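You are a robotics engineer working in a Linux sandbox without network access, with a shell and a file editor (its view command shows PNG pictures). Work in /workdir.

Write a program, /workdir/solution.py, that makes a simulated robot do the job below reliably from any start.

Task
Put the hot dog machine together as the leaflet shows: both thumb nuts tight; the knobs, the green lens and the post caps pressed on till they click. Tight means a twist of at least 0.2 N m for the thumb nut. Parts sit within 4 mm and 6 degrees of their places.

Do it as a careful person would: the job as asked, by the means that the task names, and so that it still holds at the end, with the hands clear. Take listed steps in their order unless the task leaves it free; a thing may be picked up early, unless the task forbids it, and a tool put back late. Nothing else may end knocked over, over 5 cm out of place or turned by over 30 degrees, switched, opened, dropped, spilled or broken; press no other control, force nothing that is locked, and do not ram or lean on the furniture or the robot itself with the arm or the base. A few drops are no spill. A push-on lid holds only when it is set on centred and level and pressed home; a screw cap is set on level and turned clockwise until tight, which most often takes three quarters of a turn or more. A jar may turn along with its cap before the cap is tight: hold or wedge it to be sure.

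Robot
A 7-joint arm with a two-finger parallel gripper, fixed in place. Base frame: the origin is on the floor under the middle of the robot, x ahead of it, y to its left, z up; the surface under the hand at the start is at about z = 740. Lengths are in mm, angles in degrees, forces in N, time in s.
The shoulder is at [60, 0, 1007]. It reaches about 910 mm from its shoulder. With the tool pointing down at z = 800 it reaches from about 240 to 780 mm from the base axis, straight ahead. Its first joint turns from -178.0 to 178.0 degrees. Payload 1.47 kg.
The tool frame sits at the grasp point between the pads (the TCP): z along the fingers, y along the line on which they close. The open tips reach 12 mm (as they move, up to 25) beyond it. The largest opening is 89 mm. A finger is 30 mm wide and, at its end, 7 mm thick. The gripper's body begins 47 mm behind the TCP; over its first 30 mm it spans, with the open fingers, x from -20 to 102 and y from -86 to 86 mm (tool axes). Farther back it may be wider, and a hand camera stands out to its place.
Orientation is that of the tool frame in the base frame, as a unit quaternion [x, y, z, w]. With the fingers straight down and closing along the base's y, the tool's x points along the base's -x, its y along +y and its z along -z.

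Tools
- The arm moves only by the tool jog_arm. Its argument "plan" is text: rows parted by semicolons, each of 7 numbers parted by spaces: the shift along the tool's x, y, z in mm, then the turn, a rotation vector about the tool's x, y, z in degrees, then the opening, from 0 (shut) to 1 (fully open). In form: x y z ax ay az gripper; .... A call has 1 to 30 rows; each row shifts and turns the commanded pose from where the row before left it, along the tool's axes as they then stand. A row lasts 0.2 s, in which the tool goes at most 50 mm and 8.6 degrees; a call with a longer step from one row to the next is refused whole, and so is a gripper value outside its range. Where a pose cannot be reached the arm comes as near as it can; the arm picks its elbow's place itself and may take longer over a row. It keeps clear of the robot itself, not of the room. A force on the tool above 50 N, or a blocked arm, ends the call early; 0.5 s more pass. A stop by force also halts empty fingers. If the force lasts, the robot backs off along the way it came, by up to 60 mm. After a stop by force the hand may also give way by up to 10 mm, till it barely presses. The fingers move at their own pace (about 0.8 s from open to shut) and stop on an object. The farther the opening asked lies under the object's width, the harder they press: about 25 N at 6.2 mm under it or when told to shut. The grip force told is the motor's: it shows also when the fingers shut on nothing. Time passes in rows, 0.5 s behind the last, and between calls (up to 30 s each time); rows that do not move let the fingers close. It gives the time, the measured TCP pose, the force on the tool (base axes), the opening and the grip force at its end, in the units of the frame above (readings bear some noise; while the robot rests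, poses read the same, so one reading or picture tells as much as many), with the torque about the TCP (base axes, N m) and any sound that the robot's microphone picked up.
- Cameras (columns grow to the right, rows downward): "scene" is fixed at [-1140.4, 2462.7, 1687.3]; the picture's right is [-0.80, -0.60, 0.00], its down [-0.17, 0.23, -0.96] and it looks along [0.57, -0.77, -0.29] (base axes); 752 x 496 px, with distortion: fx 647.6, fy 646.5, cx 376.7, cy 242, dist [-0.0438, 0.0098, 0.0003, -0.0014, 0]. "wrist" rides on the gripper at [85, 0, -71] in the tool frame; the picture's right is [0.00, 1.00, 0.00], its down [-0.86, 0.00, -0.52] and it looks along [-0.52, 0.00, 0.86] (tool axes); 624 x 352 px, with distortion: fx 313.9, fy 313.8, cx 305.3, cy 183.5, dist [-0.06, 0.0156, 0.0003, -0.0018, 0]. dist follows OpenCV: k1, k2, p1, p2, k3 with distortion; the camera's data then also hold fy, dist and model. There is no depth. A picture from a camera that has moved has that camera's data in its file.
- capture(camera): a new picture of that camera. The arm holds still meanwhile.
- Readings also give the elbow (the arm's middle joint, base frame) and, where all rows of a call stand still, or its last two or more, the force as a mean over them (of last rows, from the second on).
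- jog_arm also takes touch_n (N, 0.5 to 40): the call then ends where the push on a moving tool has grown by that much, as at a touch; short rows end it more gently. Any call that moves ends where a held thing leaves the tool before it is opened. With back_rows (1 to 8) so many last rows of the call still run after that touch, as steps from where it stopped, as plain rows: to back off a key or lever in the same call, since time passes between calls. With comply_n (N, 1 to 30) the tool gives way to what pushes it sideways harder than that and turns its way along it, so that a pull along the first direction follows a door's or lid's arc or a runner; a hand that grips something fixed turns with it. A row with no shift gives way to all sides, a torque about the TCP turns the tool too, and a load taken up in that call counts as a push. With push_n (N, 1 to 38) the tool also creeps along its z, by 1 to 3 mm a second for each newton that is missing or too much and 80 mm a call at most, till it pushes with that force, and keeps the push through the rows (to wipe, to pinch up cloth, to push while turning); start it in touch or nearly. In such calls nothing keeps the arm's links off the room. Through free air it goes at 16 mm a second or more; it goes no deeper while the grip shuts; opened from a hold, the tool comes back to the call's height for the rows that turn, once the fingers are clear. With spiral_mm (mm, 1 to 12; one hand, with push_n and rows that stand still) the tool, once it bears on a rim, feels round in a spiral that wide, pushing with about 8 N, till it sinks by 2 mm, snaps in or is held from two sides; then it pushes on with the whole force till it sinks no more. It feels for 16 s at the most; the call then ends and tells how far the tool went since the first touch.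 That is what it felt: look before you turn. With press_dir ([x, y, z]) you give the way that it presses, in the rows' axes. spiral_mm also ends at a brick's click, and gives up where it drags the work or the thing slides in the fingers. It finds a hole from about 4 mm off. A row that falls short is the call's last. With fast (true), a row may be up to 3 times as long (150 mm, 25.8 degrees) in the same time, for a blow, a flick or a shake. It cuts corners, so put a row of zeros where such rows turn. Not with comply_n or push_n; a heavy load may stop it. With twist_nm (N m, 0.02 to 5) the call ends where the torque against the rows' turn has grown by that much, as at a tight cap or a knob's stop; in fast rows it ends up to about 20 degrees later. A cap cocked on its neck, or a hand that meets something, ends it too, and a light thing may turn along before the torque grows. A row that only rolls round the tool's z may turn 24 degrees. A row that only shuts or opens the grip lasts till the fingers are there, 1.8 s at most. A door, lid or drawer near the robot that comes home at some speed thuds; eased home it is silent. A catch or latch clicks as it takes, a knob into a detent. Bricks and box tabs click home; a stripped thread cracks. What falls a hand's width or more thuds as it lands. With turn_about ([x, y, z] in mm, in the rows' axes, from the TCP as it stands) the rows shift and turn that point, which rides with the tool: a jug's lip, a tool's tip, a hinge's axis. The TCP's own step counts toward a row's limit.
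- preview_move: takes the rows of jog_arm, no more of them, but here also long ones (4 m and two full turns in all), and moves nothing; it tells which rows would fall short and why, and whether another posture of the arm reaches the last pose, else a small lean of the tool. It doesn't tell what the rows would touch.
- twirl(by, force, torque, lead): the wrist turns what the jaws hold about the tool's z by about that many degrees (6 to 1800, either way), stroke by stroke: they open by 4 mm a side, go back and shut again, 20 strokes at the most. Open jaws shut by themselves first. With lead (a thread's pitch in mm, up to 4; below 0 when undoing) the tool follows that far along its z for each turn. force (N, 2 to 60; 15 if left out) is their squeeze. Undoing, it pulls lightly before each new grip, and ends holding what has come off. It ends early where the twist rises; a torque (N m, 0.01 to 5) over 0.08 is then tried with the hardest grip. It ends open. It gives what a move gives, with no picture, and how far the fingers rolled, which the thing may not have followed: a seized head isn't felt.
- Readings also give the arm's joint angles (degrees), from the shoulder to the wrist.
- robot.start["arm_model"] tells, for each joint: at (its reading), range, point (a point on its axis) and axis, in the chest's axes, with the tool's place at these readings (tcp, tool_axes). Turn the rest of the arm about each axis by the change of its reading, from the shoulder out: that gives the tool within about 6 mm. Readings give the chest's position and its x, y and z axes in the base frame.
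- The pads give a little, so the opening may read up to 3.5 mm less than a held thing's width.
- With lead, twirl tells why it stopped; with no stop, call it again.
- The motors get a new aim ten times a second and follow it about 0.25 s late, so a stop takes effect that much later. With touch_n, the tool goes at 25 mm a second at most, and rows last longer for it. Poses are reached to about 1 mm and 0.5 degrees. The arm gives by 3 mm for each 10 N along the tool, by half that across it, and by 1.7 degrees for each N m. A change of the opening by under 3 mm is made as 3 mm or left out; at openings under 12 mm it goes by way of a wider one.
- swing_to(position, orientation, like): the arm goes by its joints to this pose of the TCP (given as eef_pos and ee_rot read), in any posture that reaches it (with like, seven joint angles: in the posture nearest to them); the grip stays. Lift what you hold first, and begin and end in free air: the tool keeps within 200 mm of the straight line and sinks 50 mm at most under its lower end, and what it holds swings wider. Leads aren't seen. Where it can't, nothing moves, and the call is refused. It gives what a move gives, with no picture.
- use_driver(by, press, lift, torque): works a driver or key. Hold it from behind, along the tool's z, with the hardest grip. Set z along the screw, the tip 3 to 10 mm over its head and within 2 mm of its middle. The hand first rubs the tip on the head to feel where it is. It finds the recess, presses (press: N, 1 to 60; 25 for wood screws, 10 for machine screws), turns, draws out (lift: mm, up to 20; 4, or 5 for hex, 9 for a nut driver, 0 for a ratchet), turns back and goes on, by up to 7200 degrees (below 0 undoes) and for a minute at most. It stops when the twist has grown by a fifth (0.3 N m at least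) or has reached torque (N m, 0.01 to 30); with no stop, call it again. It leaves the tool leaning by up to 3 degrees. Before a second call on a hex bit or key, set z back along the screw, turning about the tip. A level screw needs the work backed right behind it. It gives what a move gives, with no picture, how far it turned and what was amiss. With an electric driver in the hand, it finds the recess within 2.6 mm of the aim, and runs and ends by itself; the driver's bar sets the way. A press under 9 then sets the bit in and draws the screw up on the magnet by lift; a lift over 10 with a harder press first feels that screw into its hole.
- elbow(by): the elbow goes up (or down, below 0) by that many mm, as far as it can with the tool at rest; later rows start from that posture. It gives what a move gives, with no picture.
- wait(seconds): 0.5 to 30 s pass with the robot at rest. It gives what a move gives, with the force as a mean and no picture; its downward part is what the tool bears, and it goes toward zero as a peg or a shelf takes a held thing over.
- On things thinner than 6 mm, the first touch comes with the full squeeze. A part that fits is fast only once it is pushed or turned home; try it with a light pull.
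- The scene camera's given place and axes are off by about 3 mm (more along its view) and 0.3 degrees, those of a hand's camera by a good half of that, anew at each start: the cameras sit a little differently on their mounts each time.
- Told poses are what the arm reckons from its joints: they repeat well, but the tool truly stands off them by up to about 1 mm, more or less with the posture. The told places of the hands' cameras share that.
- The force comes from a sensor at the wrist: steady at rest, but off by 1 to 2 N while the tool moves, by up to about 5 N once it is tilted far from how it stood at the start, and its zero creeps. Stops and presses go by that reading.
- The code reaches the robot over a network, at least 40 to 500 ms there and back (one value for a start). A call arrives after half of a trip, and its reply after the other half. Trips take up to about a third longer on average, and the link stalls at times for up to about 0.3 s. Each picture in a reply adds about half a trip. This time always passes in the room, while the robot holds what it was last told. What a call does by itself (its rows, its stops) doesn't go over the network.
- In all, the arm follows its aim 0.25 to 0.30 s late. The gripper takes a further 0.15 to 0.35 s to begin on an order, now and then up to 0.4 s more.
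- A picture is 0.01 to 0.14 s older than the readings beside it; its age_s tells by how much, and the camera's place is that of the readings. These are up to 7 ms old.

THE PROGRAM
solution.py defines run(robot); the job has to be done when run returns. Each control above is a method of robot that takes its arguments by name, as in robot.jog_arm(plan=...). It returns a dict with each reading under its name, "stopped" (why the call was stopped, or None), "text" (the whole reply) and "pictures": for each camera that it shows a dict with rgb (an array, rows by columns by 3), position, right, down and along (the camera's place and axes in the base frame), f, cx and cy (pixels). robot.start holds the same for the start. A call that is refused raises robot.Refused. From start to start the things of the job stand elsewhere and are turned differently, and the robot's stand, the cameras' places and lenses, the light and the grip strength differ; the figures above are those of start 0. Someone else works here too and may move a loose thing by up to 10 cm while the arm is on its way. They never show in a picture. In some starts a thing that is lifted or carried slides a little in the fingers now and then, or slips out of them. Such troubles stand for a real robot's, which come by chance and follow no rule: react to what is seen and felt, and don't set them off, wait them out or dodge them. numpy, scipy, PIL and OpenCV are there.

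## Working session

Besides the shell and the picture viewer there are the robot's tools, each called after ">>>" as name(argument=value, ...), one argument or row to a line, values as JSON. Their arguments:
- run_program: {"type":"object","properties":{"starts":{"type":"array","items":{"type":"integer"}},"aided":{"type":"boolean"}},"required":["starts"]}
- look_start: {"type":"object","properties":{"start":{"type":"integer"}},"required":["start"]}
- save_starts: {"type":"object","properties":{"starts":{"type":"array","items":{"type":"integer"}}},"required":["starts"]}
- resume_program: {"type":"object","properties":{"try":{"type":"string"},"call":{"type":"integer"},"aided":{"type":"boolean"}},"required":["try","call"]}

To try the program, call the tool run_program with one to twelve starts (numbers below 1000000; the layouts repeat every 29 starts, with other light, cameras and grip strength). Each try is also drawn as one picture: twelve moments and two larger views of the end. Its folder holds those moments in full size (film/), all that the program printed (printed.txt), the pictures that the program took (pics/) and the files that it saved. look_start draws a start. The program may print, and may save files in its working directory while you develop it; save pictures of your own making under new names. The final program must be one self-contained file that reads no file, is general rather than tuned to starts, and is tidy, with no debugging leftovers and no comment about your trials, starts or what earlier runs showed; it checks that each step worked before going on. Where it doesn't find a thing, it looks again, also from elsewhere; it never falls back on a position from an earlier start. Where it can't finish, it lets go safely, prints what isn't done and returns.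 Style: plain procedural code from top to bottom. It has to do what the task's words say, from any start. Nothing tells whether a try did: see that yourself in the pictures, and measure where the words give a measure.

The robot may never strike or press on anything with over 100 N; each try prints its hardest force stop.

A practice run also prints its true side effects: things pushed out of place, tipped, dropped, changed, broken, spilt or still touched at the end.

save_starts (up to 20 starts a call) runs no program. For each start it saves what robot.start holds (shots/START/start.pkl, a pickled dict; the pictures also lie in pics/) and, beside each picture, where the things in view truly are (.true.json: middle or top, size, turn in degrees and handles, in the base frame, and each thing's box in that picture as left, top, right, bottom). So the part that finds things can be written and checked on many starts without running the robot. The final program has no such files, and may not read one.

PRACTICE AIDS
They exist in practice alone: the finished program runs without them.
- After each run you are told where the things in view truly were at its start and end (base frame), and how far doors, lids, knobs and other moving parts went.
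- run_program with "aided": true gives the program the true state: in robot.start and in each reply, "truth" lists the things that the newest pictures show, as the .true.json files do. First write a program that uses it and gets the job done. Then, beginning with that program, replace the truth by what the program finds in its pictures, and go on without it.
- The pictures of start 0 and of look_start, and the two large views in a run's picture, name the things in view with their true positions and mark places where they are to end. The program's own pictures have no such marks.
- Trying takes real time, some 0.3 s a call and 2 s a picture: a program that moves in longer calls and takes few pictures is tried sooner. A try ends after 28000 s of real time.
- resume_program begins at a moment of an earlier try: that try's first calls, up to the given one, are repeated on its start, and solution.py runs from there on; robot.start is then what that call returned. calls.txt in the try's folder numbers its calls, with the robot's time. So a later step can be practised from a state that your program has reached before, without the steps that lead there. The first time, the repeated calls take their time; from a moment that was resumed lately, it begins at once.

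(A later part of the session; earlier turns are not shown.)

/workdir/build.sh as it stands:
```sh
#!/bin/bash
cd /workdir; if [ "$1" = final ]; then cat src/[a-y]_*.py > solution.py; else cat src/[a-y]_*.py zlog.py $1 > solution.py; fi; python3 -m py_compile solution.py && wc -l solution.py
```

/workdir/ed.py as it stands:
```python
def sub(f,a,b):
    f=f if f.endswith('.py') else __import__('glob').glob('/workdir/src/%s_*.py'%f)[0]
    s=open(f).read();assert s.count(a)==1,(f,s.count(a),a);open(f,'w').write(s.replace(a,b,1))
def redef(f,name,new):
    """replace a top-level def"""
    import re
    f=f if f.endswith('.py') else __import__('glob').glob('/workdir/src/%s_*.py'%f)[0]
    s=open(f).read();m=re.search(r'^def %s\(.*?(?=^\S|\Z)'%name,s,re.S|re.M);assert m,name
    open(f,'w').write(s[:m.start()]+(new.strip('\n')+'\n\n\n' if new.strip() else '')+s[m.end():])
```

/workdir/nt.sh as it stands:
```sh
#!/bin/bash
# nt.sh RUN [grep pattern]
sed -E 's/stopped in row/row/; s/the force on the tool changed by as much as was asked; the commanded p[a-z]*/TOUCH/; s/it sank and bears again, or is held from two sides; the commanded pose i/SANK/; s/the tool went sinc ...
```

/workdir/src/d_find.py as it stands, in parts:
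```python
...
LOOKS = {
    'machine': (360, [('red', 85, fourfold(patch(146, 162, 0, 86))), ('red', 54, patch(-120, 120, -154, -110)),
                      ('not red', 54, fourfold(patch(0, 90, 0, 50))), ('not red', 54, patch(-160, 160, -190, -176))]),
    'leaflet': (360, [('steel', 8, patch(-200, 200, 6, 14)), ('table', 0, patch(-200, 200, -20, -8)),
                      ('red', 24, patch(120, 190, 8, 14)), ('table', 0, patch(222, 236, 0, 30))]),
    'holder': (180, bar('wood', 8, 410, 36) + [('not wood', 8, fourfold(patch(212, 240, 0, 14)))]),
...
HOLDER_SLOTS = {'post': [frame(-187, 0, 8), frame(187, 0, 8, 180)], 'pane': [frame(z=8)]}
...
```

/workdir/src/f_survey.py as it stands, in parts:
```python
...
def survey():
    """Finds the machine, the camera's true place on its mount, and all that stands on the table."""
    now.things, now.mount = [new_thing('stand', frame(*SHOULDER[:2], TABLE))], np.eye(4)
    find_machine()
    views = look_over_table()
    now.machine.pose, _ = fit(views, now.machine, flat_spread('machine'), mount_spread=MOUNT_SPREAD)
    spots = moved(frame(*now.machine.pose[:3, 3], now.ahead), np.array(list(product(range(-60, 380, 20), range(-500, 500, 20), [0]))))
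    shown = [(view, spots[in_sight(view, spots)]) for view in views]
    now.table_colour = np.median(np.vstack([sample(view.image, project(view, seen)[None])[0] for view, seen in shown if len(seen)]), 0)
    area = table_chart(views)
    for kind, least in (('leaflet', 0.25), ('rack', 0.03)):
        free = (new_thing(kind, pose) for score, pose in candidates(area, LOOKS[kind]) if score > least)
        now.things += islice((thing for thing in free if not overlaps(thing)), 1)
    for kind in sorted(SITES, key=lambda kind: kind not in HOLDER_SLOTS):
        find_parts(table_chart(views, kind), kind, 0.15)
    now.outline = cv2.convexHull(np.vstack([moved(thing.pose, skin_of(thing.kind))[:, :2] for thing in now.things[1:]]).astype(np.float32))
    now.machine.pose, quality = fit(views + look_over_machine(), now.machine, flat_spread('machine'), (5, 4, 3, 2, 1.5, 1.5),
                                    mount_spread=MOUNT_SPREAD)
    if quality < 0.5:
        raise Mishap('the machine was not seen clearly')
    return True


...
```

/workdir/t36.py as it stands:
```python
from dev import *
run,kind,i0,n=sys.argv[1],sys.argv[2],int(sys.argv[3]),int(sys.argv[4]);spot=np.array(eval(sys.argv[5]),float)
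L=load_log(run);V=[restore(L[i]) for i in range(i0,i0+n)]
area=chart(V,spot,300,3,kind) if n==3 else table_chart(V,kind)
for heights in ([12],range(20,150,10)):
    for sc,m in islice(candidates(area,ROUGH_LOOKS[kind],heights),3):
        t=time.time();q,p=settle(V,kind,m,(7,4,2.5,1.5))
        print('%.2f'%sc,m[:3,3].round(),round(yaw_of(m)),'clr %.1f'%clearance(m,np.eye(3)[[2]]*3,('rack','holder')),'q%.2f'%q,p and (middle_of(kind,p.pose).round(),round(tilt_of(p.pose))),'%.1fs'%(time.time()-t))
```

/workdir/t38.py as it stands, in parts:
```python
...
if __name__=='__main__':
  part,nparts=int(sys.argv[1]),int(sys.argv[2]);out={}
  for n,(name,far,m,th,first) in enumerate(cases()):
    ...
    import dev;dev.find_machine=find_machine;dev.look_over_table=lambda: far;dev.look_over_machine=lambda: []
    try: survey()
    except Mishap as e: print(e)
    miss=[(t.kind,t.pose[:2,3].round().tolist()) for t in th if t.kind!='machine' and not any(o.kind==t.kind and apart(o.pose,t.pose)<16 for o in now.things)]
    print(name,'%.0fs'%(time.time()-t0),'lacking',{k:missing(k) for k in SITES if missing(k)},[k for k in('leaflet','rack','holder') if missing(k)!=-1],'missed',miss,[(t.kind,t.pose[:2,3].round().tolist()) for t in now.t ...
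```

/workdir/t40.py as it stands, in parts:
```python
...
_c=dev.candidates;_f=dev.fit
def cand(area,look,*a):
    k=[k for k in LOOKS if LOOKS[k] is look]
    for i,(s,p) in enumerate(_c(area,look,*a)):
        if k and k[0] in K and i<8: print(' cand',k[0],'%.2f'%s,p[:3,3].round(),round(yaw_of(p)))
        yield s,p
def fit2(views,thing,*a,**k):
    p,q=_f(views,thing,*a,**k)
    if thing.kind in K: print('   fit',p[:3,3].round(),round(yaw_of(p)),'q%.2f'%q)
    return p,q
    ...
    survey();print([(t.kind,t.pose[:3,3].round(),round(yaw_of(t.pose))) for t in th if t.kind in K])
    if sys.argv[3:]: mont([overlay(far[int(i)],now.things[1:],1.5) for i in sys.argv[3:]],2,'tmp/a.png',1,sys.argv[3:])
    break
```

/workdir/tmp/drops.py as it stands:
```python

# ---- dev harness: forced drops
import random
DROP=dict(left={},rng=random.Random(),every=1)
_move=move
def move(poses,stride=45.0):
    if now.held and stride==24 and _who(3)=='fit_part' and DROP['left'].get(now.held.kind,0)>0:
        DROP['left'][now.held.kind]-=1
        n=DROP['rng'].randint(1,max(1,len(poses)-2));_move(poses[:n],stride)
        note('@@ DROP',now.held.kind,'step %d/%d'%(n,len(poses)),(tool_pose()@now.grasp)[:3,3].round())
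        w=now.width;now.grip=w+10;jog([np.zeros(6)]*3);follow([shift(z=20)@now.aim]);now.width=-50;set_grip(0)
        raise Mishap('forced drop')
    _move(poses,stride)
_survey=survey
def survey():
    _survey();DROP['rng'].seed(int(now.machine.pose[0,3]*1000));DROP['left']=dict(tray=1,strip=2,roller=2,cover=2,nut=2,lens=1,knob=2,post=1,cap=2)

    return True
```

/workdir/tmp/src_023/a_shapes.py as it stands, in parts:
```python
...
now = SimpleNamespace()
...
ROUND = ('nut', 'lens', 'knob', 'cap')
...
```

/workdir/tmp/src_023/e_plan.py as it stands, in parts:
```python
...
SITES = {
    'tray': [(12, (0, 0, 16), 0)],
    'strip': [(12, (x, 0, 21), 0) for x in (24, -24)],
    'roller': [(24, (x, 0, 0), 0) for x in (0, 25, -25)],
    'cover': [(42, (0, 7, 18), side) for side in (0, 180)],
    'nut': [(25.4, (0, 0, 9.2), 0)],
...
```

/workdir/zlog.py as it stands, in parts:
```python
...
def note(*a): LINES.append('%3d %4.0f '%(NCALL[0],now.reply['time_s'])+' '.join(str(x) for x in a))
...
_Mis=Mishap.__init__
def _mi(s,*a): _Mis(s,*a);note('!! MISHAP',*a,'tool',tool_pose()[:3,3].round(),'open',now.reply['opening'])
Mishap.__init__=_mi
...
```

View /workdir/tmp/a.png

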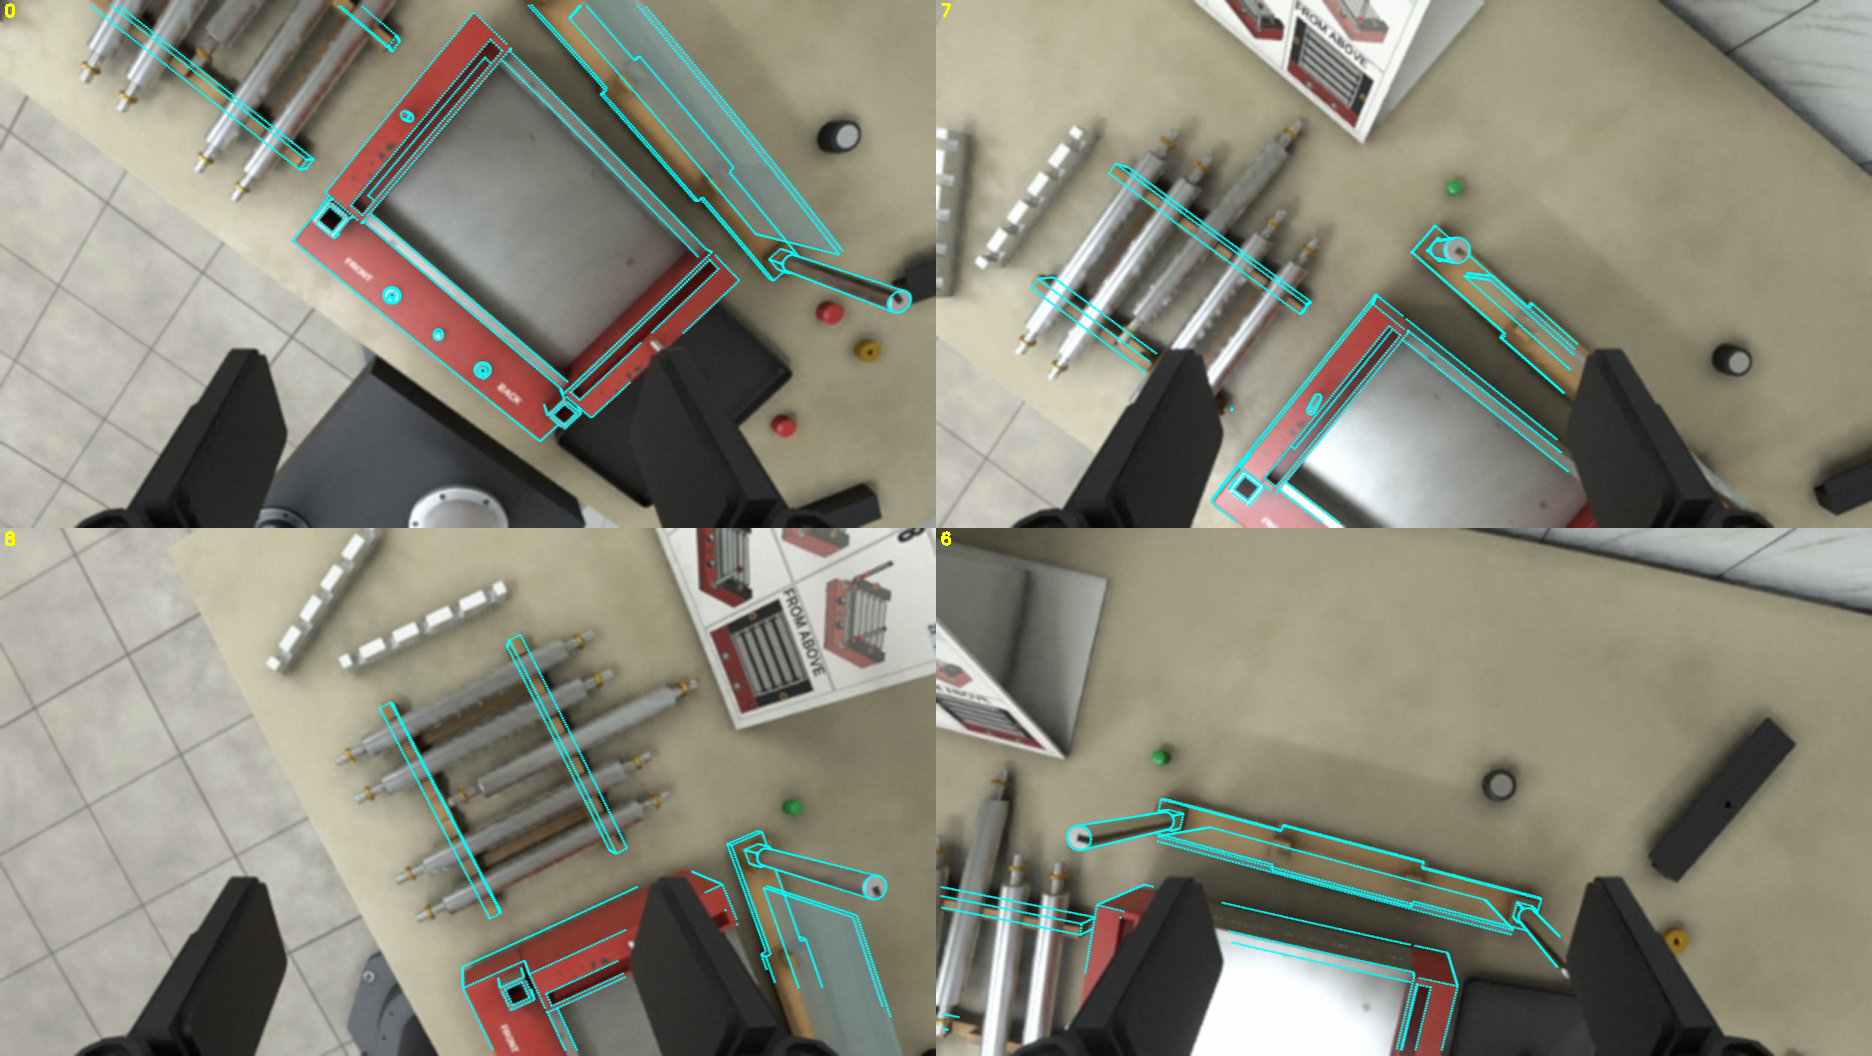

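```bash
cd /workdir && python3 - <<'E'
from ed import *
sub('f',"(('leaflet', 0.25), ('rack', 0.03))","(('leaflet', 0.12), ('rack', 0.03))")
s=open('t38.py').read()
s=s.replace("    try: survey()\n","    LS=[]\n    def cand(area,look,*a):\n        for i,(s,p) in enumerate(_c(area,look,*a)):\n            if look is LOOKS['leaflet']: LS.append(round(float(s),2))\n            yield s,p\n    dev.candidates=cand\n    try: survey()\n")
s=s.replace("  part,nparts=","  _c=candidates;part,nparts=").replace("print(name,'%.0fs'%(time.time()-t0),","print(name,'%.0fs'%(time.time()-t0),LS[:3],")
open('t38.py','w').write(s)
E
export OMP_NUM_THREADS=1; (python3 t38.py 0 2 > tmp/s0.txt 2>&1 &  python3 t38.py 1 2 > tmp/s1.txt 2>&1; wait); sort tmp/s0.txt tmp/s1.txt > tmp/survey_new.txt
```

```text
Still running in the background as job /tmp/bash_jobs.1000/381f67daf72c (pid 7087).
```

```bash
cd /workdir && cat tmp/survey_new.txt | sed 's/lacking {} \[\] missed \[\] \[\]/ok/'; export OMP_NUM_THREADS=1; python3 t36.py 023_start8 knob 67 9 292,-248,764 > tmp/o2.txt & python3 t36.py 023_start23 roller 41 3 465,525,764;  python3 t36.py 023_start3 knob 72 3 408,-282,764; wait; cat tmp/o2.txt
```

```text
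009_start29 67s [0.38] ok
009_start30 66s [0.71] lacking {} [] missed [('roller', [399.0, 192.0])] []
009_start45 67s [0.49] ok
010_start31 66s [0.64] lacking {'roller': 1} [] missed [('roller', [416.0, 263.0]), ('roller', [416.0, 173.0]), ('strip', [325.0, 419.0])] []
010_start34 68s [0.61] ok
010_start38 68s [0.71] ok
010_start40 68s [0.71] ok
010_start43 68s [0.7] ok
010_start48 64s [0.63] ok
010_start49 65s [0.51] lacking {'roller': 1} [] missed [('roller', [385.0, 225.0]), ('roller', [385.0, 181.0])] []
010_start51 62s [0.5] lacking {'roller': 1} [] missed [('roller', [319.0, 466.0]), ('roller', [323.0, 334.0]), ('strip', [330.0, 558.0])] []
010_start52 62s [0.43] lacking {'tray': 1, 'nut': 1} [] missed [('tray', [355.0, -80.0])] []
010_start53 62s [0.53] lacking {'tray': 1} ['rack'] missed [('tray', [340.0, -87.0]), ('roller', [348.0, 518.0]), ('roller', [353.0, 428.0]), ('strip', [395.0, 765.0]), ('cover', [330.0, -220.0])] []
010_start54 64s [0.72] ok
010_start57 63s [0.66] lacking {'tray': 1} [] missed [('tray', [337.0, -160.0])] []
022_start0 85s [0.52] ok
022_start1 85s [0.69] ok
022_start16 89s [0.58] ok
022_start24 90s [0.29] ok
022_start3 90s [0.68] ok
022_start5 84s [0.7] ok
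023_start0 84s [0.5] ok
023_start19 86s [0.63] ok
023_start23 82s [0.17] ok
023_start3 77s [0.66] ok
023_start5 77s [0.72] ok
023_start8 77s [0.55] ok
0.78 [468. 525. 752.] 179 clr 15.0 q0.60 (array([465., 524., 760.]), 5) 1.6s
0.50 [648. 678. 752.] 87 clr 15.0 q0.55 (array([649., 673., 764.]), 0) 1.4s
0.41 [639. 558. 752.] 85 clr 15.0 q0.48 (array([640., 558., 764.]), 0) 1.3s
0.88 [462. 525. 770.] 179 clr 15.0 q0.71 (array([466., 524., 764.]), 7) 2.4s
0.50 [645. 666. 760.] 87 clr 15.0 q0.52 (array([649., 666., 752.]), 0) 1.4s
0.34 [582. 528. 760.] 2 clr 15.0 q0.40 (array([575., 527., 752.]), 0) 1.4s
0.76 [ 462. -282.  752.] 0 clr 15.0 q0.92 (array([ 461., -282.,  750.]), 0) 2.5s
0.59 [ 225. -102.  752.] 0 clr 15.0 q0.28 (array([ 229., -101.,  757.]), 90) 2.4s
0.56 [ 192. -162.  752.] 0 clr 15.0 q0.29 (array([ 194., -166.,  757.]), 90) 2.4s
0.89 [ 462. -282.  760.] 0 clr 15.0 q0.92 (array([ 461., -282.,  750.]), 0) 2.5s
0.60 [ 240. -120.  790.] 0 clr 15.0 q0.28 (array([ 239., -121.,  795.]), 88) 3.6s
0.58 [ 306. -105.  880.] 0 clr 15.0 q0.27 (array([ 303., -103.,  877.]), 86) 3.2s
0.67 [672. 109. 752.] 0 clr 15.0 q0.79 (array([671., 110., 750.]), 0) 6.1s
0.50 [ 160. -327.  752.] 0 clr 15.0 q0.30 (array([ 156., -334.,  757.]), 90) 4.0s
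0.50 [ 176. -307.  752.] 0 clr 15.0 q0.21 (array([ 179., -307.,  757.]), 90) 3.7s
0.67 [672. 109. 760.] 0 clr 15.0 q0.79 (array([671., 110., 750.]), 0) 5.9s
0.65 [292.  17. 870.] 0 clr 15.0 q0.30 (array([294.,  24., 864.]), 118) 6.4s
0.54 [560.  93. 860.] 0 clr 15.0 q0.29 (array([559.,  92., 858.]), 84) 8.2s
```

```bash
cd /workdir && export OMP_NUM_THREADS=1; sed -i "s#'tmp/a.png',1,sys.argv\[3:\]#os.environ.get('O','tmp/a.png'),1,sys.argv[3:]#" t40.py; O=tmp/a1.png python3 t40.py 010_start31 roller,strip -2 -1 | grep -v fit > tmp/o1.txt & O=tmp/a2.png python3 t40.py 010_start51 roller,strip -2 -1 | grep -v fit > tmp/o2.txt; wait; tail -1 tmp/o1.txt; tail -1 tmp/o2.txt; python3 -c "
import cv2,numpy as np
cv2.imwrite('tmp/a.png',np.vstack([cv2.imread('tmp/a1.png'),cv2.imread('tmp/a2.png')]))"
```

```text
[('roller', array([416., 349., 764.]), 0), ('roller', array([416., 307., 764.]), 0), ('roller', array([416., 263., 764.]), 0), ('roller', array([416., 217., 764.]), 0), ('roller', array([416., 173., 764.]), 0), ('strip', array([325., 419., 740.]), 4), ('strip', array([520., 489., 740.]), -113)]
[('roller', array([319., 466., 764.]), 2), ('roller', array([320., 424., 764.]), 2), ('roller', array([321., 380., 764.]), 2), ('roller', array([323., 334., 764.]), 2), ('roller', array([324., 290., 764.]), 2), ('strip', array([330., 558., 740.]), 13), ('strip', array([344., 651., 740.]), -178)]
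```

View /workdir/tmp/a.png

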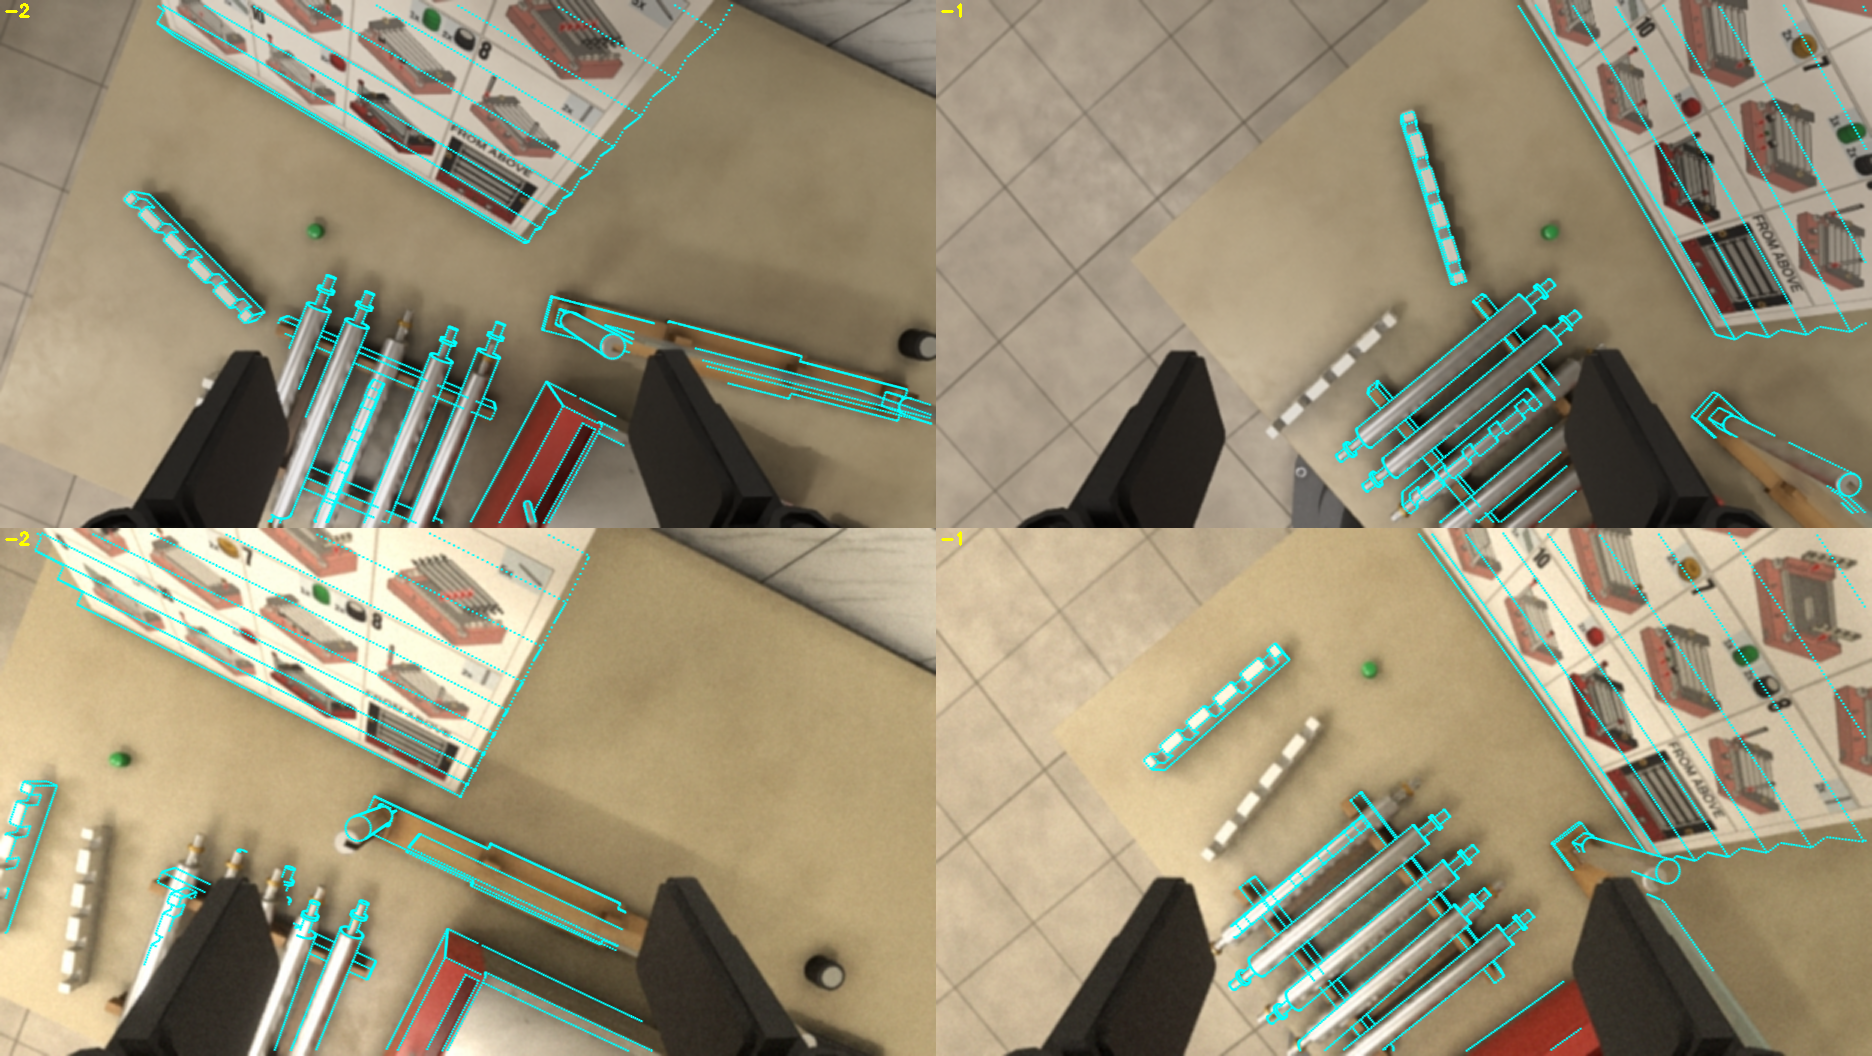

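```bash
cd /workdir && python3 - <<'E'
from ed import *
sub('f',"for kind in sorted(SITES, key=lambda kind: kind not in HOLDER_SLOTS):","for kind in ('post', 'pane', 'tray', 'roller', 'strip', 'cover') + ROUND:")
s=open('tmp/drops.py').read()
s+='''
_persist=persist
def persist(tries,action,*a):
    if action is not do_step: return _persist(tries,action,*a)
    if not _persist(7,action,*a):
        note('@@ GAVE UP',a[0]);print('gave up',a[0])
        if now.held: _persist(1,put_back)
        now.target=None
        if a[0] in('strip','post'): return False
    return True
'''
s=s.replace("dict(tray=1,strip=2,roller=2,cover=2,nut=2,lens=1,knob=2,post=1,cap=2)","dict(tray=1,strip=1,roller=2,cover=1,nut=2,lens=2,knob=2,post=1,cap=2)")
open('tmp/drops.py','w').write(s)
E
./build.sh tmp/drops.py
```

```text
1560 solution.py
```

>>> run_program(
  starts=[2,6,7,9],
  aided=true,
)

```text
start 2: the program ran to its end; ended at 4098 s after 1613 calls; force stops 0; side effects: dog lens on the floor; picture: runs/024_start2/film.png
truly, at the start (base frame, mm): hot dog machine middle [400.0, -52.0, 800.0], turned -94.0 degrees; grease tray middle [388.0, -334.0, 753.0], turned 177.0 degrees; steel roller middle [416.0, 349.0, 764.0], turned 0.0 degrees; steel roller middle [416.0, 307.0, 764.0], turned 0.0 degrees; steel roller middle [416.0, 263.0, 764.0], turned 0.0 degrees; steel roller middle [416.0, 217.0, 764.0], turned 0.0 degrees; steel roller middle [416.0, 173.0, 764.0], turned 0.0 degrees; bearing strip middle [325.0, 419.0, 754.0], turned -86.0 degrees; bearing cover middle [361.0, -482.0, 751.0], turned -105.0 degrees; guard post middle [609.0, 111.0, 823.0], turned 98.0 degrees; bearing strip middle [520.0, 489.0, 754.0], turned 157.0 degrees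; bearing cover middle [345.0, -631.0, 751.0], turned 44.0 degrees; guard post middle [664.0, -259.0, 823.0], turned -82.0 degrees; guard pane middle [639.0, -73.0, 804.0], turned -82.0 degrees; heat knob middle [590.0, -395.0, 750.0], turned 20.0 degrees; post cap middle [689.0, -415.0, 748.0], turned -14.0 degrees
truly, at the end (base frame, mm): hot dog machine middle [400.0, -52.0, 800.0], turned -94.0 degrees; grease tray middle [433.0, -56.0, 803.0], turned 86.0 degrees; steel roller middle [503.0, -59.0, 835.0], turned -94.0 degrees; steel roller middle [468.0, -58.0, 835.0], turned -95.0 degrees; steel roller middle [431.0, -53.0, 835.0], turned -94.0 degrees; steel roller middle [360.0, -48.0, 835.0], turned -95.0 degrees; steel roller middle [396.0, -51.0, 835.0], turned -94.0 degrees; bearing cover middle [422.0, -197.0, 836.0], turned -94.0 degrees; guard post middle [583.0, 207.0, 749.0], turned -82.0 degrees; bearing cover middle [445.0, 90.0, 836.0], turned 86.0 degrees; guard post middle [331.0, 102.0, 870.0], turned 86.0 degrees; guard pane middle [639.0, -73.0, 804.0], turned -82.0 degrees; thumb nut middle [444.0, 96.0, 855.0], turned -71.0 degrees; heat knob middle [324.0, -76.0, 812.0], turned -95.0 degrees; thumb nut middle [466.0, 21.0, 801.0], turned 60.0 degrees; heat knob middle [300.0, 16.0, 807.0], turned 81.0 degrees
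Trouble: forced drop
Trouble: the arm was stopped on its way
Trouble: forced drop
Trouble: forced drop
Trouble: forced drop
Trouble: the fingers met something beside the roller
Trouble: the fingers met something beside the roller
Trouble: forced drop
Trouble: forced drop
Trouble: forced drop
Trouble: the arm was stopped on its way
Trouble: there is no way to grip the nut
Trouble: there is no way to grip the nut
Trouble: there is no way to grip the nut
Trouble: there is no way to grip the nut
Trouble: there is no way to grip the nut
Trouble: there is no way to grip the nut
Trouble: there is no way to grip the nut
gave up nut
Trouble: forced drop
Trouble: forced drop
Trouble: no lens was found
Trouble: no lens was found
Trouble: no lens was found
Trouble: no lens was found
Trouble: no lens was found
gave up lens
Trouble: forced drop
Trouble: forced drop
Trouble: the arm was stopped on its way
Trouble: the arm was stopped on its way
Trouble: the arm was stopped on its way
Trouble: the arm was stopped on its way
Trouble: no knob was found
Trouble: no knob was found
Trouble: the arm was stopped on its way
Trouble: the arm was stopped on its way
Trouble: the arm was stopped on its way
Trouble: the arm was stopped on its way
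Trouble: the arm was stopped on its way
gave up knob
Trouble: forced drop
find holder 0 of 1
Trouble: the fingers missed the post
find holder 0 of 1
Trouble: the post is not where it was
find holder 0 of 1
Trouble: the post is not where it was
find holder 0 of 1
Trouble: the post is not where it was
find holder 0 of 1
Trouble: the post is not where it was
find holder 0 of 1
Trouble: the post is not where it was
find holder 0 of 1
Trouble: the fingers missed the post
gave up post
Not done: post, pane, cap, cap
done 13 calls 1592 pics 416 cpu 3017

start 6: the program ran to its end; ended at 6355 s after 2192 calls; force stops 0; side effects: dog roller3 is still touched; picture: runs/024_start6/film.png
truly, at the start (base frame, mm): hot dog machine middle [404.0, 11.0, 800.0], turned -86.0 degrees; grease tray middle [413.0, -272.0, 753.0], turned 5.0 degrees; steel roller middle [435.0, 407.0, 764.0], turned 0.0 degrees; steel roller middle [435.0, 365.0, 764.0], turned 0.0 degrees; steel roller middle [435.0, 321.0, 764.0], turned 0.0 degrees; steel roller middle [435.0, 275.0, 764.0], turned 0.0 degrees; steel roller middle [435.0, 231.0, 764.0], turned 0.0 degrees; bearing strip middle [294.0, 573.0, 754.0], turned 0.0 degrees; bearing cover middle [434.0, -411.0, 751.0], turned -97.0 degrees; guard post middle [619.0, 217.0, 823.0], turned 91.0 degrees; bearing strip middle [541.0, 518.0, 754.0], turned 98.0 degrees; bearing cover middle [395.0, -496.0, 751.0], turned -94.0 degrees; guard post middle [624.0, -157.0, 823.0], turned -89.0 degrees; guard pane middle [624.0, 30.0, 804.0], turned -89.0 degrees; thumb nut middle [637.0, -516.0, 747.0], turned 53.0 degrees; heat knob middle [580.0, -390.0, 750.0], turned -160.0 degrees
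truly, at the end (base frame, mm): hot dog machine middle [404.0, 11.0, 800.0], turned -86.0 degrees; grease tray middle [239.0, -215.0, 13.0], turned -130.0 degrees; steel roller middle [364.0, 7.0, 835.0], turned -86.0 degrees; steel roller middle [435.0, 14.0, 835.0], turned -86.0 degrees; steel roller middle [399.0, 11.0, 835.0], turned -86.0 degrees; steel roller middle [188.0, 3.0, 775.0], turned 43.0 degrees; steel roller middle [472.0, 15.0, 835.0], turned -86.0 degrees; bearing strip middle [426.0, 148.0, 829.0], turned 94.0 degrees; bearing cover middle [540.0, -242.0, 751.0], turned -168.0 degrees; guard post middle [619.0, 217.0, 823.0], turned 91.0 degrees; bearing strip middle [446.0, -122.0, 829.0], turned -86.0 degrees; bearing cover middle [395.0, -496.0, 751.0], turned -94.0 degrees; guard post middle [377.0, -3.0, 855.0], turned -180.0 degrees; guard pane middle [619.0, 30.0, 804.0], turned -89.0 degrees; thumb nut middle [637.0, -516.0, 747.0], turned 53.0 degrees; heat knob middle [321.0, 21.0, 805.0], turned 113.0 degrees
Trouble: forced drop
Trouble: no tray was found
Trouble: no tray was found
Trouble: no tray was found
Trouble: no tray was found
Trouble: no tray was found
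Trouble: no tray was found
gave up tray
Trouble: forced drop
Trouble: forced drop
Trouble: forced drop
Trouble: no roller was found
Trouble: no roller was found
Trouble: no roller was found
Trouble: no roller was found
Trouble: no roller was found
Trouble: no roller was found
Trouble: no roller was found
gave up roller
Trouble: forced drop
gave up cover
Trouble: there is no way to grip the cover
Trouble: there is no way to grip the cover
Trouble: there is no way to grip the cover
Trouble: there is no way to grip the cover
gave up cover
Trouble: forced drop
Trouble: there is no way to grip the nut
Trouble: there is no way to grip the nut
Trouble: there is no way to grip the nut
Trouble: forced drop
gave up nut
Trouble: forced drop
Trouble: forced drop
Trouble: forced drop
Trouble: forced drop
Trouble: the knob is not where it was
Trouble: the knob is not where it was
Trouble: the knob is not where it was
Trouble: the knob is not where it was
Trouble: the knob is not where it was
gave up knob
Trouble: the knob is not where it was
Trouble: the knob is not where it was
Trouble: the knob is not where it was
Trouble: the knob is not where it was
Trouble: the knob is not where it was
Trouble: the knob is not where it was
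Trouble: the knob is not where it was
gave up knob
Trouble: forced drop
find holder 0 of 1
Trouble: the post is not where it was
find holder 0 of 1
Trouble: the post is not where it was
find holder 0 of 1
Trouble: the post is not where it was
find holder 0 of 1
Trouble: the post is not where it was
find holder 0 of 1
Trouble: the post is not where it was
find holder 0 of 1
Trouble: the post is not where it was
gave up post
Not done: post, post, pane, cap, cap
done 8 calls 2141 pics 633 cpu 3293

start 7: the program ran to its end; ended at 1014 s after 383 calls; force stops 0; side effects: none; picture: runs/024_start7/film.png
truly, at the start (base frame, mm): hot dog machine middle [394.0, -113.0, 800.0], turned -89.0 degrees; grease tray middle [410.0, -387.0, 753.0], turned -3.0 degrees; steel roller middle [386.0, 287.0, 764.0], turned 11.0 degrees; steel roller middle [394.0, 246.0, 764.0], turned 11.0 degrees; steel roller middle [402.0, 202.0, 764.0], turned 11.0 degrees; steel roller middle [411.0, 157.0, 764.0], turned 11.0 degrees; steel roller middle [419.0, 114.0, 764.0], turned 11.0 degrees; bearing strip middle [340.0, 372.0, 754.0], turned -83.0 degrees; bearing cover middle [444.0, -523.0, 751.0], turned -95.0 degrees; guard post middle [617.0, 89.0, 823.0], turned 89.0 degrees; bearing strip middle [400.0, 490.0, 754.0], turned -134.0 degrees; bearing cover middle [430.0, -670.0, 751.0], turned -29.0 degrees; guard post middle [608.0, -284.0, 823.0], turned -91.0 degrees; guard pane middle [615.0, -98.0, 804.0], turned -91.0 degrees; thumb nut middle [572.0, -549.0, 747.0], turned -103.0 degrees; heat knob middle [657.0, -466.0, 750.0], turned 45.0 degrees
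truly, at the end (base frame, mm): hot dog machine middle [394.0, -113.0, 800.0], turned -89.0 degrees; grease tray middle [-229.0, -410.0, 13.0], turned -178.0 degrees; steel roller middle [386.0, 287.0, 764.0], turned 11.0 degrees; steel roller middle [394.0, 246.0, 764.0], turned 11.0 degrees; steel roller middle [402.0, 202.0, 764.0], turned 11.0 degrees; steel roller middle [411.0, 157.0, 764.0], turned 11.0 degrees; steel roller middle [419.0, 114.0, 764.0], turned 11.0 degrees; bearing strip middle [346.0, 347.0, 746.0], turned -85.0 degrees; bearing cover middle [444.0, -523.0, 751.0], turned -95.0 degrees; guard post middle [617.0, 89.0, 823.0], turned 89.0 degrees; bearing strip middle [400.0, 490.0, 754.0], turned -134.0 degrees; bearing cover middle [430.0, -670.0, 751.0], turned -29.0 degrees; guard post middle [608.0, -284.0, 823.0], turned -91.0 degrees; guard pane middle [615.0, -98.0, 804.0], turned -91.0 degrees; heat knob middle [657.0, -466.0, 750.0], turned 45.0 degrees; roller rest middle [403.0, 201.0, 751.0], turned 11.0 degrees
Trouble: forced drop
Trouble: no tray was found
Trouble: no tray was found
Trouble: no tray was found
Trouble: no tray was found
Trouble: no tray was found
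Trouble: no tray was found
gave up tray
Trouble: forced drop
Trouble: there is no way to grip the strip
Trouble: there is no way to grip the strip
Trouble: there is no way to grip the strip
Trouble: there is no way to grip the strip
Trouble: there is no way to grip the strip
Trouble: there is no way to grip the strip
gave up strip
Not done: strip, strip, roller, roller, roller, roller, roller, cover, cover, nut, nut, lens, knob, knob, post, post, pane, cap, cap
done 0 calls 379 pics 127 cpu 409

start 9: the program ran to its end; ended at 3877 s after 1629 calls; force stops 1, the hardest at 56 N; side effects: none; picture: runs/024_start9/film.png
truly, at the start (base frame, mm): hot dog machine middle [395.0, -57.0, 800.0], turned -86.0 degrees; grease tray middle [432.0, -336.0, 753.0], turned 0.0 degrees; steel roller middle [435.0, 357.0, 764.0], turned 0.0 degrees; steel roller middle [387.0, 565.0, 752.0], turned -164.0 degrees; steel roller middle [435.0, 271.0, 764.0], turned 0.0 degrees; steel roller middle [435.0, 225.0, 764.0], turned 0.0 degrees; steel roller middle [435.0, 181.0, 764.0], turned 0.0 degrees; bearing strip middle [386.0, 444.0, 754.0], turned -80.0 degrees; bearing cover middle [380.0, -463.0, 751.0], turned -90.0 degrees; guard post middle [600.0, 115.0, 823.0], turned 100.0 degrees; bearing strip middle [649.0, 374.0, 754.0], turned 173.0 degrees; bearing cover middle [314.0, -598.0, 751.0], turned -176.0 degrees; guard post middle [664.0, -253.0, 823.0], turned -80.0 degrees; guard pane middle [634.0, -69.0, 804.0], turned -80.0 degrees; heat knob middle [593.0, -486.0, 750.0], turned 52.0 degrees; thumb nut middle [669.0, -463.0, 747.0], turned -16.0 degrees
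truly, at the end (base frame, mm): hot dog machine middle [396.0, -56.0, 800.0], turned -86.0 degrees; grease tray middle [430.0, -56.0, 803.0], turned -86.0 degrees; steel roller middle [371.0, 123.0, 752.0], turned 4.0 degrees; steel roller middle [355.0, -58.0, 835.0], turned 94.0 degrees; steel roller middle [391.0, -56.0, 835.0], turned -86.0 degrees; steel roller middle [463.0, -51.0, 835.0], turned -86.0 degrees; steel roller middle [427.0, -54.0, 835.0], turned -86.0 degrees; bearing cover middle [418.0, 89.0, 836.0], turned 94.0 degrees; guard post middle [425.0, 251.0, 752.0], turned -70.0 degrees; bearing strip middle [437.0, -189.0, 829.0], turned 94.0 degrees; bearing cover middle [440.0, -197.0, 836.0], turned -86.0 degrees; guard post middle [305.0, 85.0, 870.0], turned 94.0 degrees; guard pane middle [634.0, -69.0, 804.0], turned -80.0 degrees; post cap middle [394.0, -520.0, 748.0], turned 173.0 degrees; thumb nut middle [669.0, -463.0, 747.0], turned -16.0 degrees; heat knob middle [646.0, -580.0, 750.0], turned 100.0 degrees
Trouble: forced drop
Trouble: forced drop
Trouble: forced drop
Trouble: forced drop
Trouble: there is no way to grip the roller
Trouble: there is no way to grip the roller
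Trouble: there is no way to grip the roller
Trouble: there is no way to grip the roller
Trouble: no roller was found
Trouble: no roller was found
Trouble: there is no way to grip the roller
Trouble: no roller was found
Trouble: no roller was found
Trouble: there is no way to grip the roller
gave up roller
Trouble: the arm was stopped on its way
Trouble: forced drop
Trouble: the arm was stopped on its way
Trouble: the arm was stopped on its way
Trouble: the arm was stopped on its way
Trouble: the arm was stopped on its way
Trouble: the arm was stopped on its way
gave up nut
Trouble: the arm was stopped on its way
Trouble: the arm was stopped on its way
Trouble: the arm was stopped on its way
Trouble: the arm was stopped on its way
Trouble: the arm was stopped on its way
Trouble: the arm was stopped on its way
Trouble: the arm was stopped on its way
gave up nut
Trouble: the arm was stopped on its way
Trouble: the arm was stopped on its way
Trouble: the arm was stopped on its way
Trouble: the arm was stopped on its way
Trouble: the arm was stopped on its way
Trouble: the arm was stopped on its way
Trouble: the arm was stopped on its way
gave up lens
Trouble: the arm was stopped on its way
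Trouble: the arm was stopped on its way
Trouble: the arm was stopped on its way
Trouble: the arm was stopped on its way
Trouble: forced drop
gave up knob
Trouble: forced drop
gave up knob
Trouble: forced drop
find holder 0 of 1
Trouble: the post is not where it was
find holder 0 of 1
Trouble: the fingers missed the post
find holder 0 of 1
Trouble: the post is not where it was
find holder 0 of 1
Trouble: the post is not where it was
find holder 0 of 1
Trouble: the fingers missed the post
find holder 0 of 1
Trouble: the post is not where it was
find holder 0 of 1
Trouble: the post is not where it was
find holder 0 of 1
Trouble: the post is not where it was
find holder 0 of 1
Trouble: the post is not where it was
find holder 0 of 1
Trouble: the post is not where it was
find holder 0 of 1
Trouble: the post is not where it was
find holder 0 of 1
Trouble: the post is not where it was
gave up post
Not done: post, pane, cap, cap
done 10 calls 1606 pics 430 cpu 1558
```

```bash
cd /workdir; ./nt.sh 024_start2 'DROP|GAVE|MISHAP|examine|==|truth|row [0-9]+: the (held|arm)|REACH' 175 | grep -v 'forced drop' | sed -n '1,200p' | sed -E 's/cost [0-9.]+ //; s/!! MISHAP /!!/' | awk 'NR>=1' | grep -vE '== (roller|strip|cover|tray).*fit_part' | cut -c1-150 | head -110
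```

```text
 59 137 @@ DROP tray step 4/28 [ 404. -302. 880.]
 81 179 examine tray [ 399. -311. 753.] v23 True [ 401. -311. 753.] yaw 170 tilt 0 True q1.11
 81 179 truth [([401.0, -311.0, 753.0], 170.0, 0)]
 90 194 . row 4: the held thing left the tool; the commanded pose is now the measured one {} F [0.0, -0.2, -0.3] M [0.03, -0.01, 0.0] open 0.0
 90 195 !!the arm was stopped on its way tool [ 400. -311. 853.] open 0.0
110 235 examine tray [ 401. -312. 753.] v31 True [ 402. -312. 753.] yaw 170 tilt 0 True q1.11
110 235 truth [([401.0, -312.0, 753.0], 170.0, 0)]
140 296 @@ DROP strip step 4/34 [509. 446. 795.]
164 346 examine strip [506. 449. 754.] v41 True [507. 449. 754.] yaw 60 tilt 0 True q0.82
164 346 truth [([507.0, 449.0, 754.0], 150.0, 0)]
212 450 @@ DROP roller step 12/19 [402. 31. 878.]
234 519 examine roller [404. 12. 825.] v53 True [404. 12. 825.] yaw 154 tilt 1 False q0.60
234 519 truth [([404.0, 12.0, 826.0], -26.0, 33)]
244 536 @@ DROP roller step 7/23 [391. -7. 848.]
267 607 examine roller [393. -8. 825.] v61 True [393. -8. 824.] yaw 6 tilt 2 False q0.60
267 607 truth [([393.0, -8.0, 825.0], 6.0, 34)]
290 655 !!the fingers met something beside the roller tool [417. 173. 785.] open 40.0
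307 722 examine roller [417. 175. 767.] v70 True [416. 173. 764.] yaw 0 tilt 0 True q0.78
307 722 truth [([416.0, 173.0, 764.0], 0.0, 5)]
312 736 !!the fingers met something beside the roller tool [416. 174. 785.] open 40.0
330 800 examine roller [416. 172. 764.] v77 True [416. 173. 764.] yaw 0 tilt 0 True q0.80
330 800 truth [([416.0, 173.0, 764.0], 0.0, 5)]
420 984 @@ DROP cover step 54/57 [442. 81. 880.]
443 1059 examine cover [441. 60. 855.] v93 True [440. 59. 851.] yaw 175 tilt 16 False q0.81
443 1059 truth [([440.0, 59.0, 851.0], 85.0, 17)]
443 1059 == cover at [441. 69. 842.] open 58 roll -3 -12 lean 16 0 do_step
476 1140 examine cover [ 331. -335. 752.] v101 True [ 331. -335. 752.] yaw 117 tilt 0 True q0.84
476 1140 truth [([332.0, -335.0, 751.0], 27.0, 0)]
511 1220 == nut at [ 621. -490. 740.] open 41 roll 160 -3 lean 8 8 fit_part
522 1240 @@ DROP nut step 11/49 [ 561. -357. 806.]
547 1286 examine nut [ 562. -358. 747.] v113 True [ 562. -358. 747.] yaw -0 tilt 0 True q0.74
547 1286 truth [([562.0, -358.0, 747.0], 157.0, 0)]
547 1286 == nut at [ 562. -358. 740.] open 41 roll -10 27 lean 0 0 fit_part
558 1311 @@ DROP nut step 28/32 [472. 67. 879.]
582 1377 examine nut [463. 55. 846.] v121 False q0.52
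582 1377 truth [([461.0, 55.0, 841.0], 91.0, 109)]
591 1402 examine nut [469. 21. 796.] v124 False q0.24
591 1402 truth [([461.0, 55.0, 841.0], 91.0, 109)]
599 1425 examine nut [466. 39. 882.] v127 False q0.45
599 1425 truth [([461.0, 55.0, 841.0], 91.0, 109)]
609 1453 examine nut [463. 68. 869.] v130 False q0.31
609 1453 truth [([461.0, 55.0, 841.0], 91.0, 109)]
640 1531 examine nut [465. 72. 820.] v142 False q0.49
640 1531 truth [([461.0, 55.0, 841.0], 91.0, 109)]
649 1555 examine nut [461. 56. 843.] v145 False q0.53
649 1555 truth [([461.0, 55.0, 841.0], 91.0, 109)]
658 1579 examine nut [466. 30. 794.] v148 False q0.42
658 1579 truth [([461.0, 55.0, 841.0], 91.0, 109)]
667 1603 examine nut [439. 55. 794.] v151 False q0.00
667 1603 truth [([461.0, 55.0, 841.0], 91.0, 109)]
667 1603 == nut at [ 565. -556. 740.] open 41 roll 167 -3 lean 8 8 fit_part
679 1629 . row 1: the held thing left the tool; the commanded pose is now the measured one {} F [-0.8, 0.1, 0.1] M [-0.01, -0.13, 0.02] open 0.0
679 1630 !!the arm was stopped on its way tool [ 561. -547. 790.] open 0.0
701 1675 examine nut [ 564. -560. 747.] v159 True [ 564. -559. 747.] yaw 5 tilt 0 True q0.93
701 1675 truth [([564.0, -559.0, 747.0], 39.0, 0)]
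701 1675 == nut at [ 564. -559. 740.] open 41 roll 156 10 lean 8 8 fit_part
783 2107 examine nut [467. 21. 800.] v173 True [468. 21. 801.] yaw -6 tilt 24 False q0.75
783 2107 truth [([466.0, 21.0, 801.0], 60.0, 180)]
783 2107 !!there is no way to grip the nut tool [469. 40. 896.] open 88.8
801 2187 examine nut [464. 21. 803.] v179 True [466. 21. 802.] yaw -2 tilt 179 False q0.73
801 2187 truth [([466.0, 21.0, 801.0], 60.0, 180)]
801 2187 !!there is no way to grip the nut tool [467. 39. 898.] open 88.8
821 2269 examine nut [464. 20. 795.] v185 True [466. 21. 801.] yaw -7 tilt 176 False q0.73
821 2269 truth [([466.0, 21.0, 801.0], 60.0, 180)]
821 2269 !!there is no way to grip the nut tool [467. 38. 891.] open 88.8
841 2352 examine nut [466. 21. 796.] v191 True [468. 21. 801.] yaw -4 tilt 20 False q0.73
841 2352 truth [([466.0, 21.0, 801.0], 60.0, 180)]
841 2352 !!there is no way to grip the nut tool [470. 38. 892.] open 88.8
861 2434 examine nut [466. 21. 797.] v197 True [466. 21. 797.] yaw -0 tilt 5 False q0.75
861 2434 truth [([466.0, 21.0, 801.0], 60.0, 180)]
861 2434 !!there is no way to grip the nut tool [459. 38. 893.] open 88.8
878 2519 examine nut [467. 21. 799.] v203 True [466. 21. 802.] yaw -1 tilt 174 False q0.98
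878 2519 truth [([466.0, 21.0, 801.0], 60.0, 180)]
878 2519 !!there is no way to grip the nut tool [461. 38. 895.] open 88.8
896 2602 examine nut [464. 20. 800.] v209 True [467. 19. 799.] yaw -1 tilt 18 False q0.84
896 2602 truth [([466.0, 21.0, 801.0], 60.0, 180)]
896 2602 !!there is no way to grip the nut tool [460. 38. 895.] open 88.8
897 2633 @@ GAVE UP nut
897 2633 == lens at [590. 384. 740.] open 32 roll -6 6 lean 0 0 fit_part
908 2656 @@ DROP lens step 29/48 [296. 166. 813.]
928 2697 examine lens [297. 166. 746.] v217 True [297. 166. 746.] yaw 5 tilt 0 True q0.83
928 2697 truth [([297.0, 166.0, 747.0], -90.0, 0)]
928 2697 == lens at [297. 166. 740.] open 32 roll 60 36 lean 0 0 fit_part
939 2721 @@ DROP lens step 14/20 [259. 10. 827.]
974 2766 !!no lens was found tool [ 303. 474. 1128.] open 88.8
997 2792 !!no lens was found tool [ 368. 450. 1128.] open 88.8
1020 2817 !!no lens was found tool [ 303. 447. 1128.] open 88.8
1043 2846 !!no lens was found tool [ 336. 353. 1128.] open 88.8
1066 2873 !!no lens was found tool [ 197. 413. 1127.] open 88.8
1067 2877 @@ GAVE UP lens
1067 2877 == knob at [ 590. -394. 740.] open 50 roll 7 7 lean 0 0 fit_part
1080 2908 @@ DROP knob step 17/47 [ 379. -302. 826.]
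1102 2951 examine knob [ 378. -303. 750.] v275 True [ 378. -303. 750.] yaw -5 tilt 0 True q0.72
1102 2951 truth [([378.0, -303.0, 750.0], 4.0, 0)]
1102 2951 == knob at [ 378. -303. 740.] open 50 roll 9 22 lean 0 0 fit_part
1112 2973 @@ DROP knob step 16/27 [304. -99. 860.]
1135 3045 examine knob [326. -76. 812.] v283 False q0.36
1135 3045 truth [([324.0, -76.0, 812.0], -95.0, 90)]
1145 3076 examine knob [227. -33. 757.] v286 False q0.30
1153 3101 examine knob [222. -15. 757.] v289 False q0.31
1183 3176 examine knob [333. -72. 833.] v301 False q0.34
1183 3176 truth [([324.0, -76.0, 812.0], -95.0, 90)]
1192 3202 examine knob [ 335. -101. 852.] v304 False q0.37
1192 3202 truth [([324.0, -76.0, 812.0], -95.0, 90)]
1201 3233 examine knob [ 162. -290. 757.] v307 False q0.15
1211 3262 examine knob [ 164. -276. 757.] v310 False q0.20
1211 3262 == knob at [ 730. -262. 740.] open 50 roll 52 -24 lean 0 0 fit_part
1213 3273 . REACH {} F [-0.9, -0.3, -0.1] M [0.01, -0.14, 0.0] open 88.8
1213 3274 !!the arm was stopped on its way tool [ 673. -285. 930.] open 88.8
1214 3274 . REACH {} F [-1.0, -0.2, -0.3] M [0.03, -0.17, 0.0] open 88.8
```

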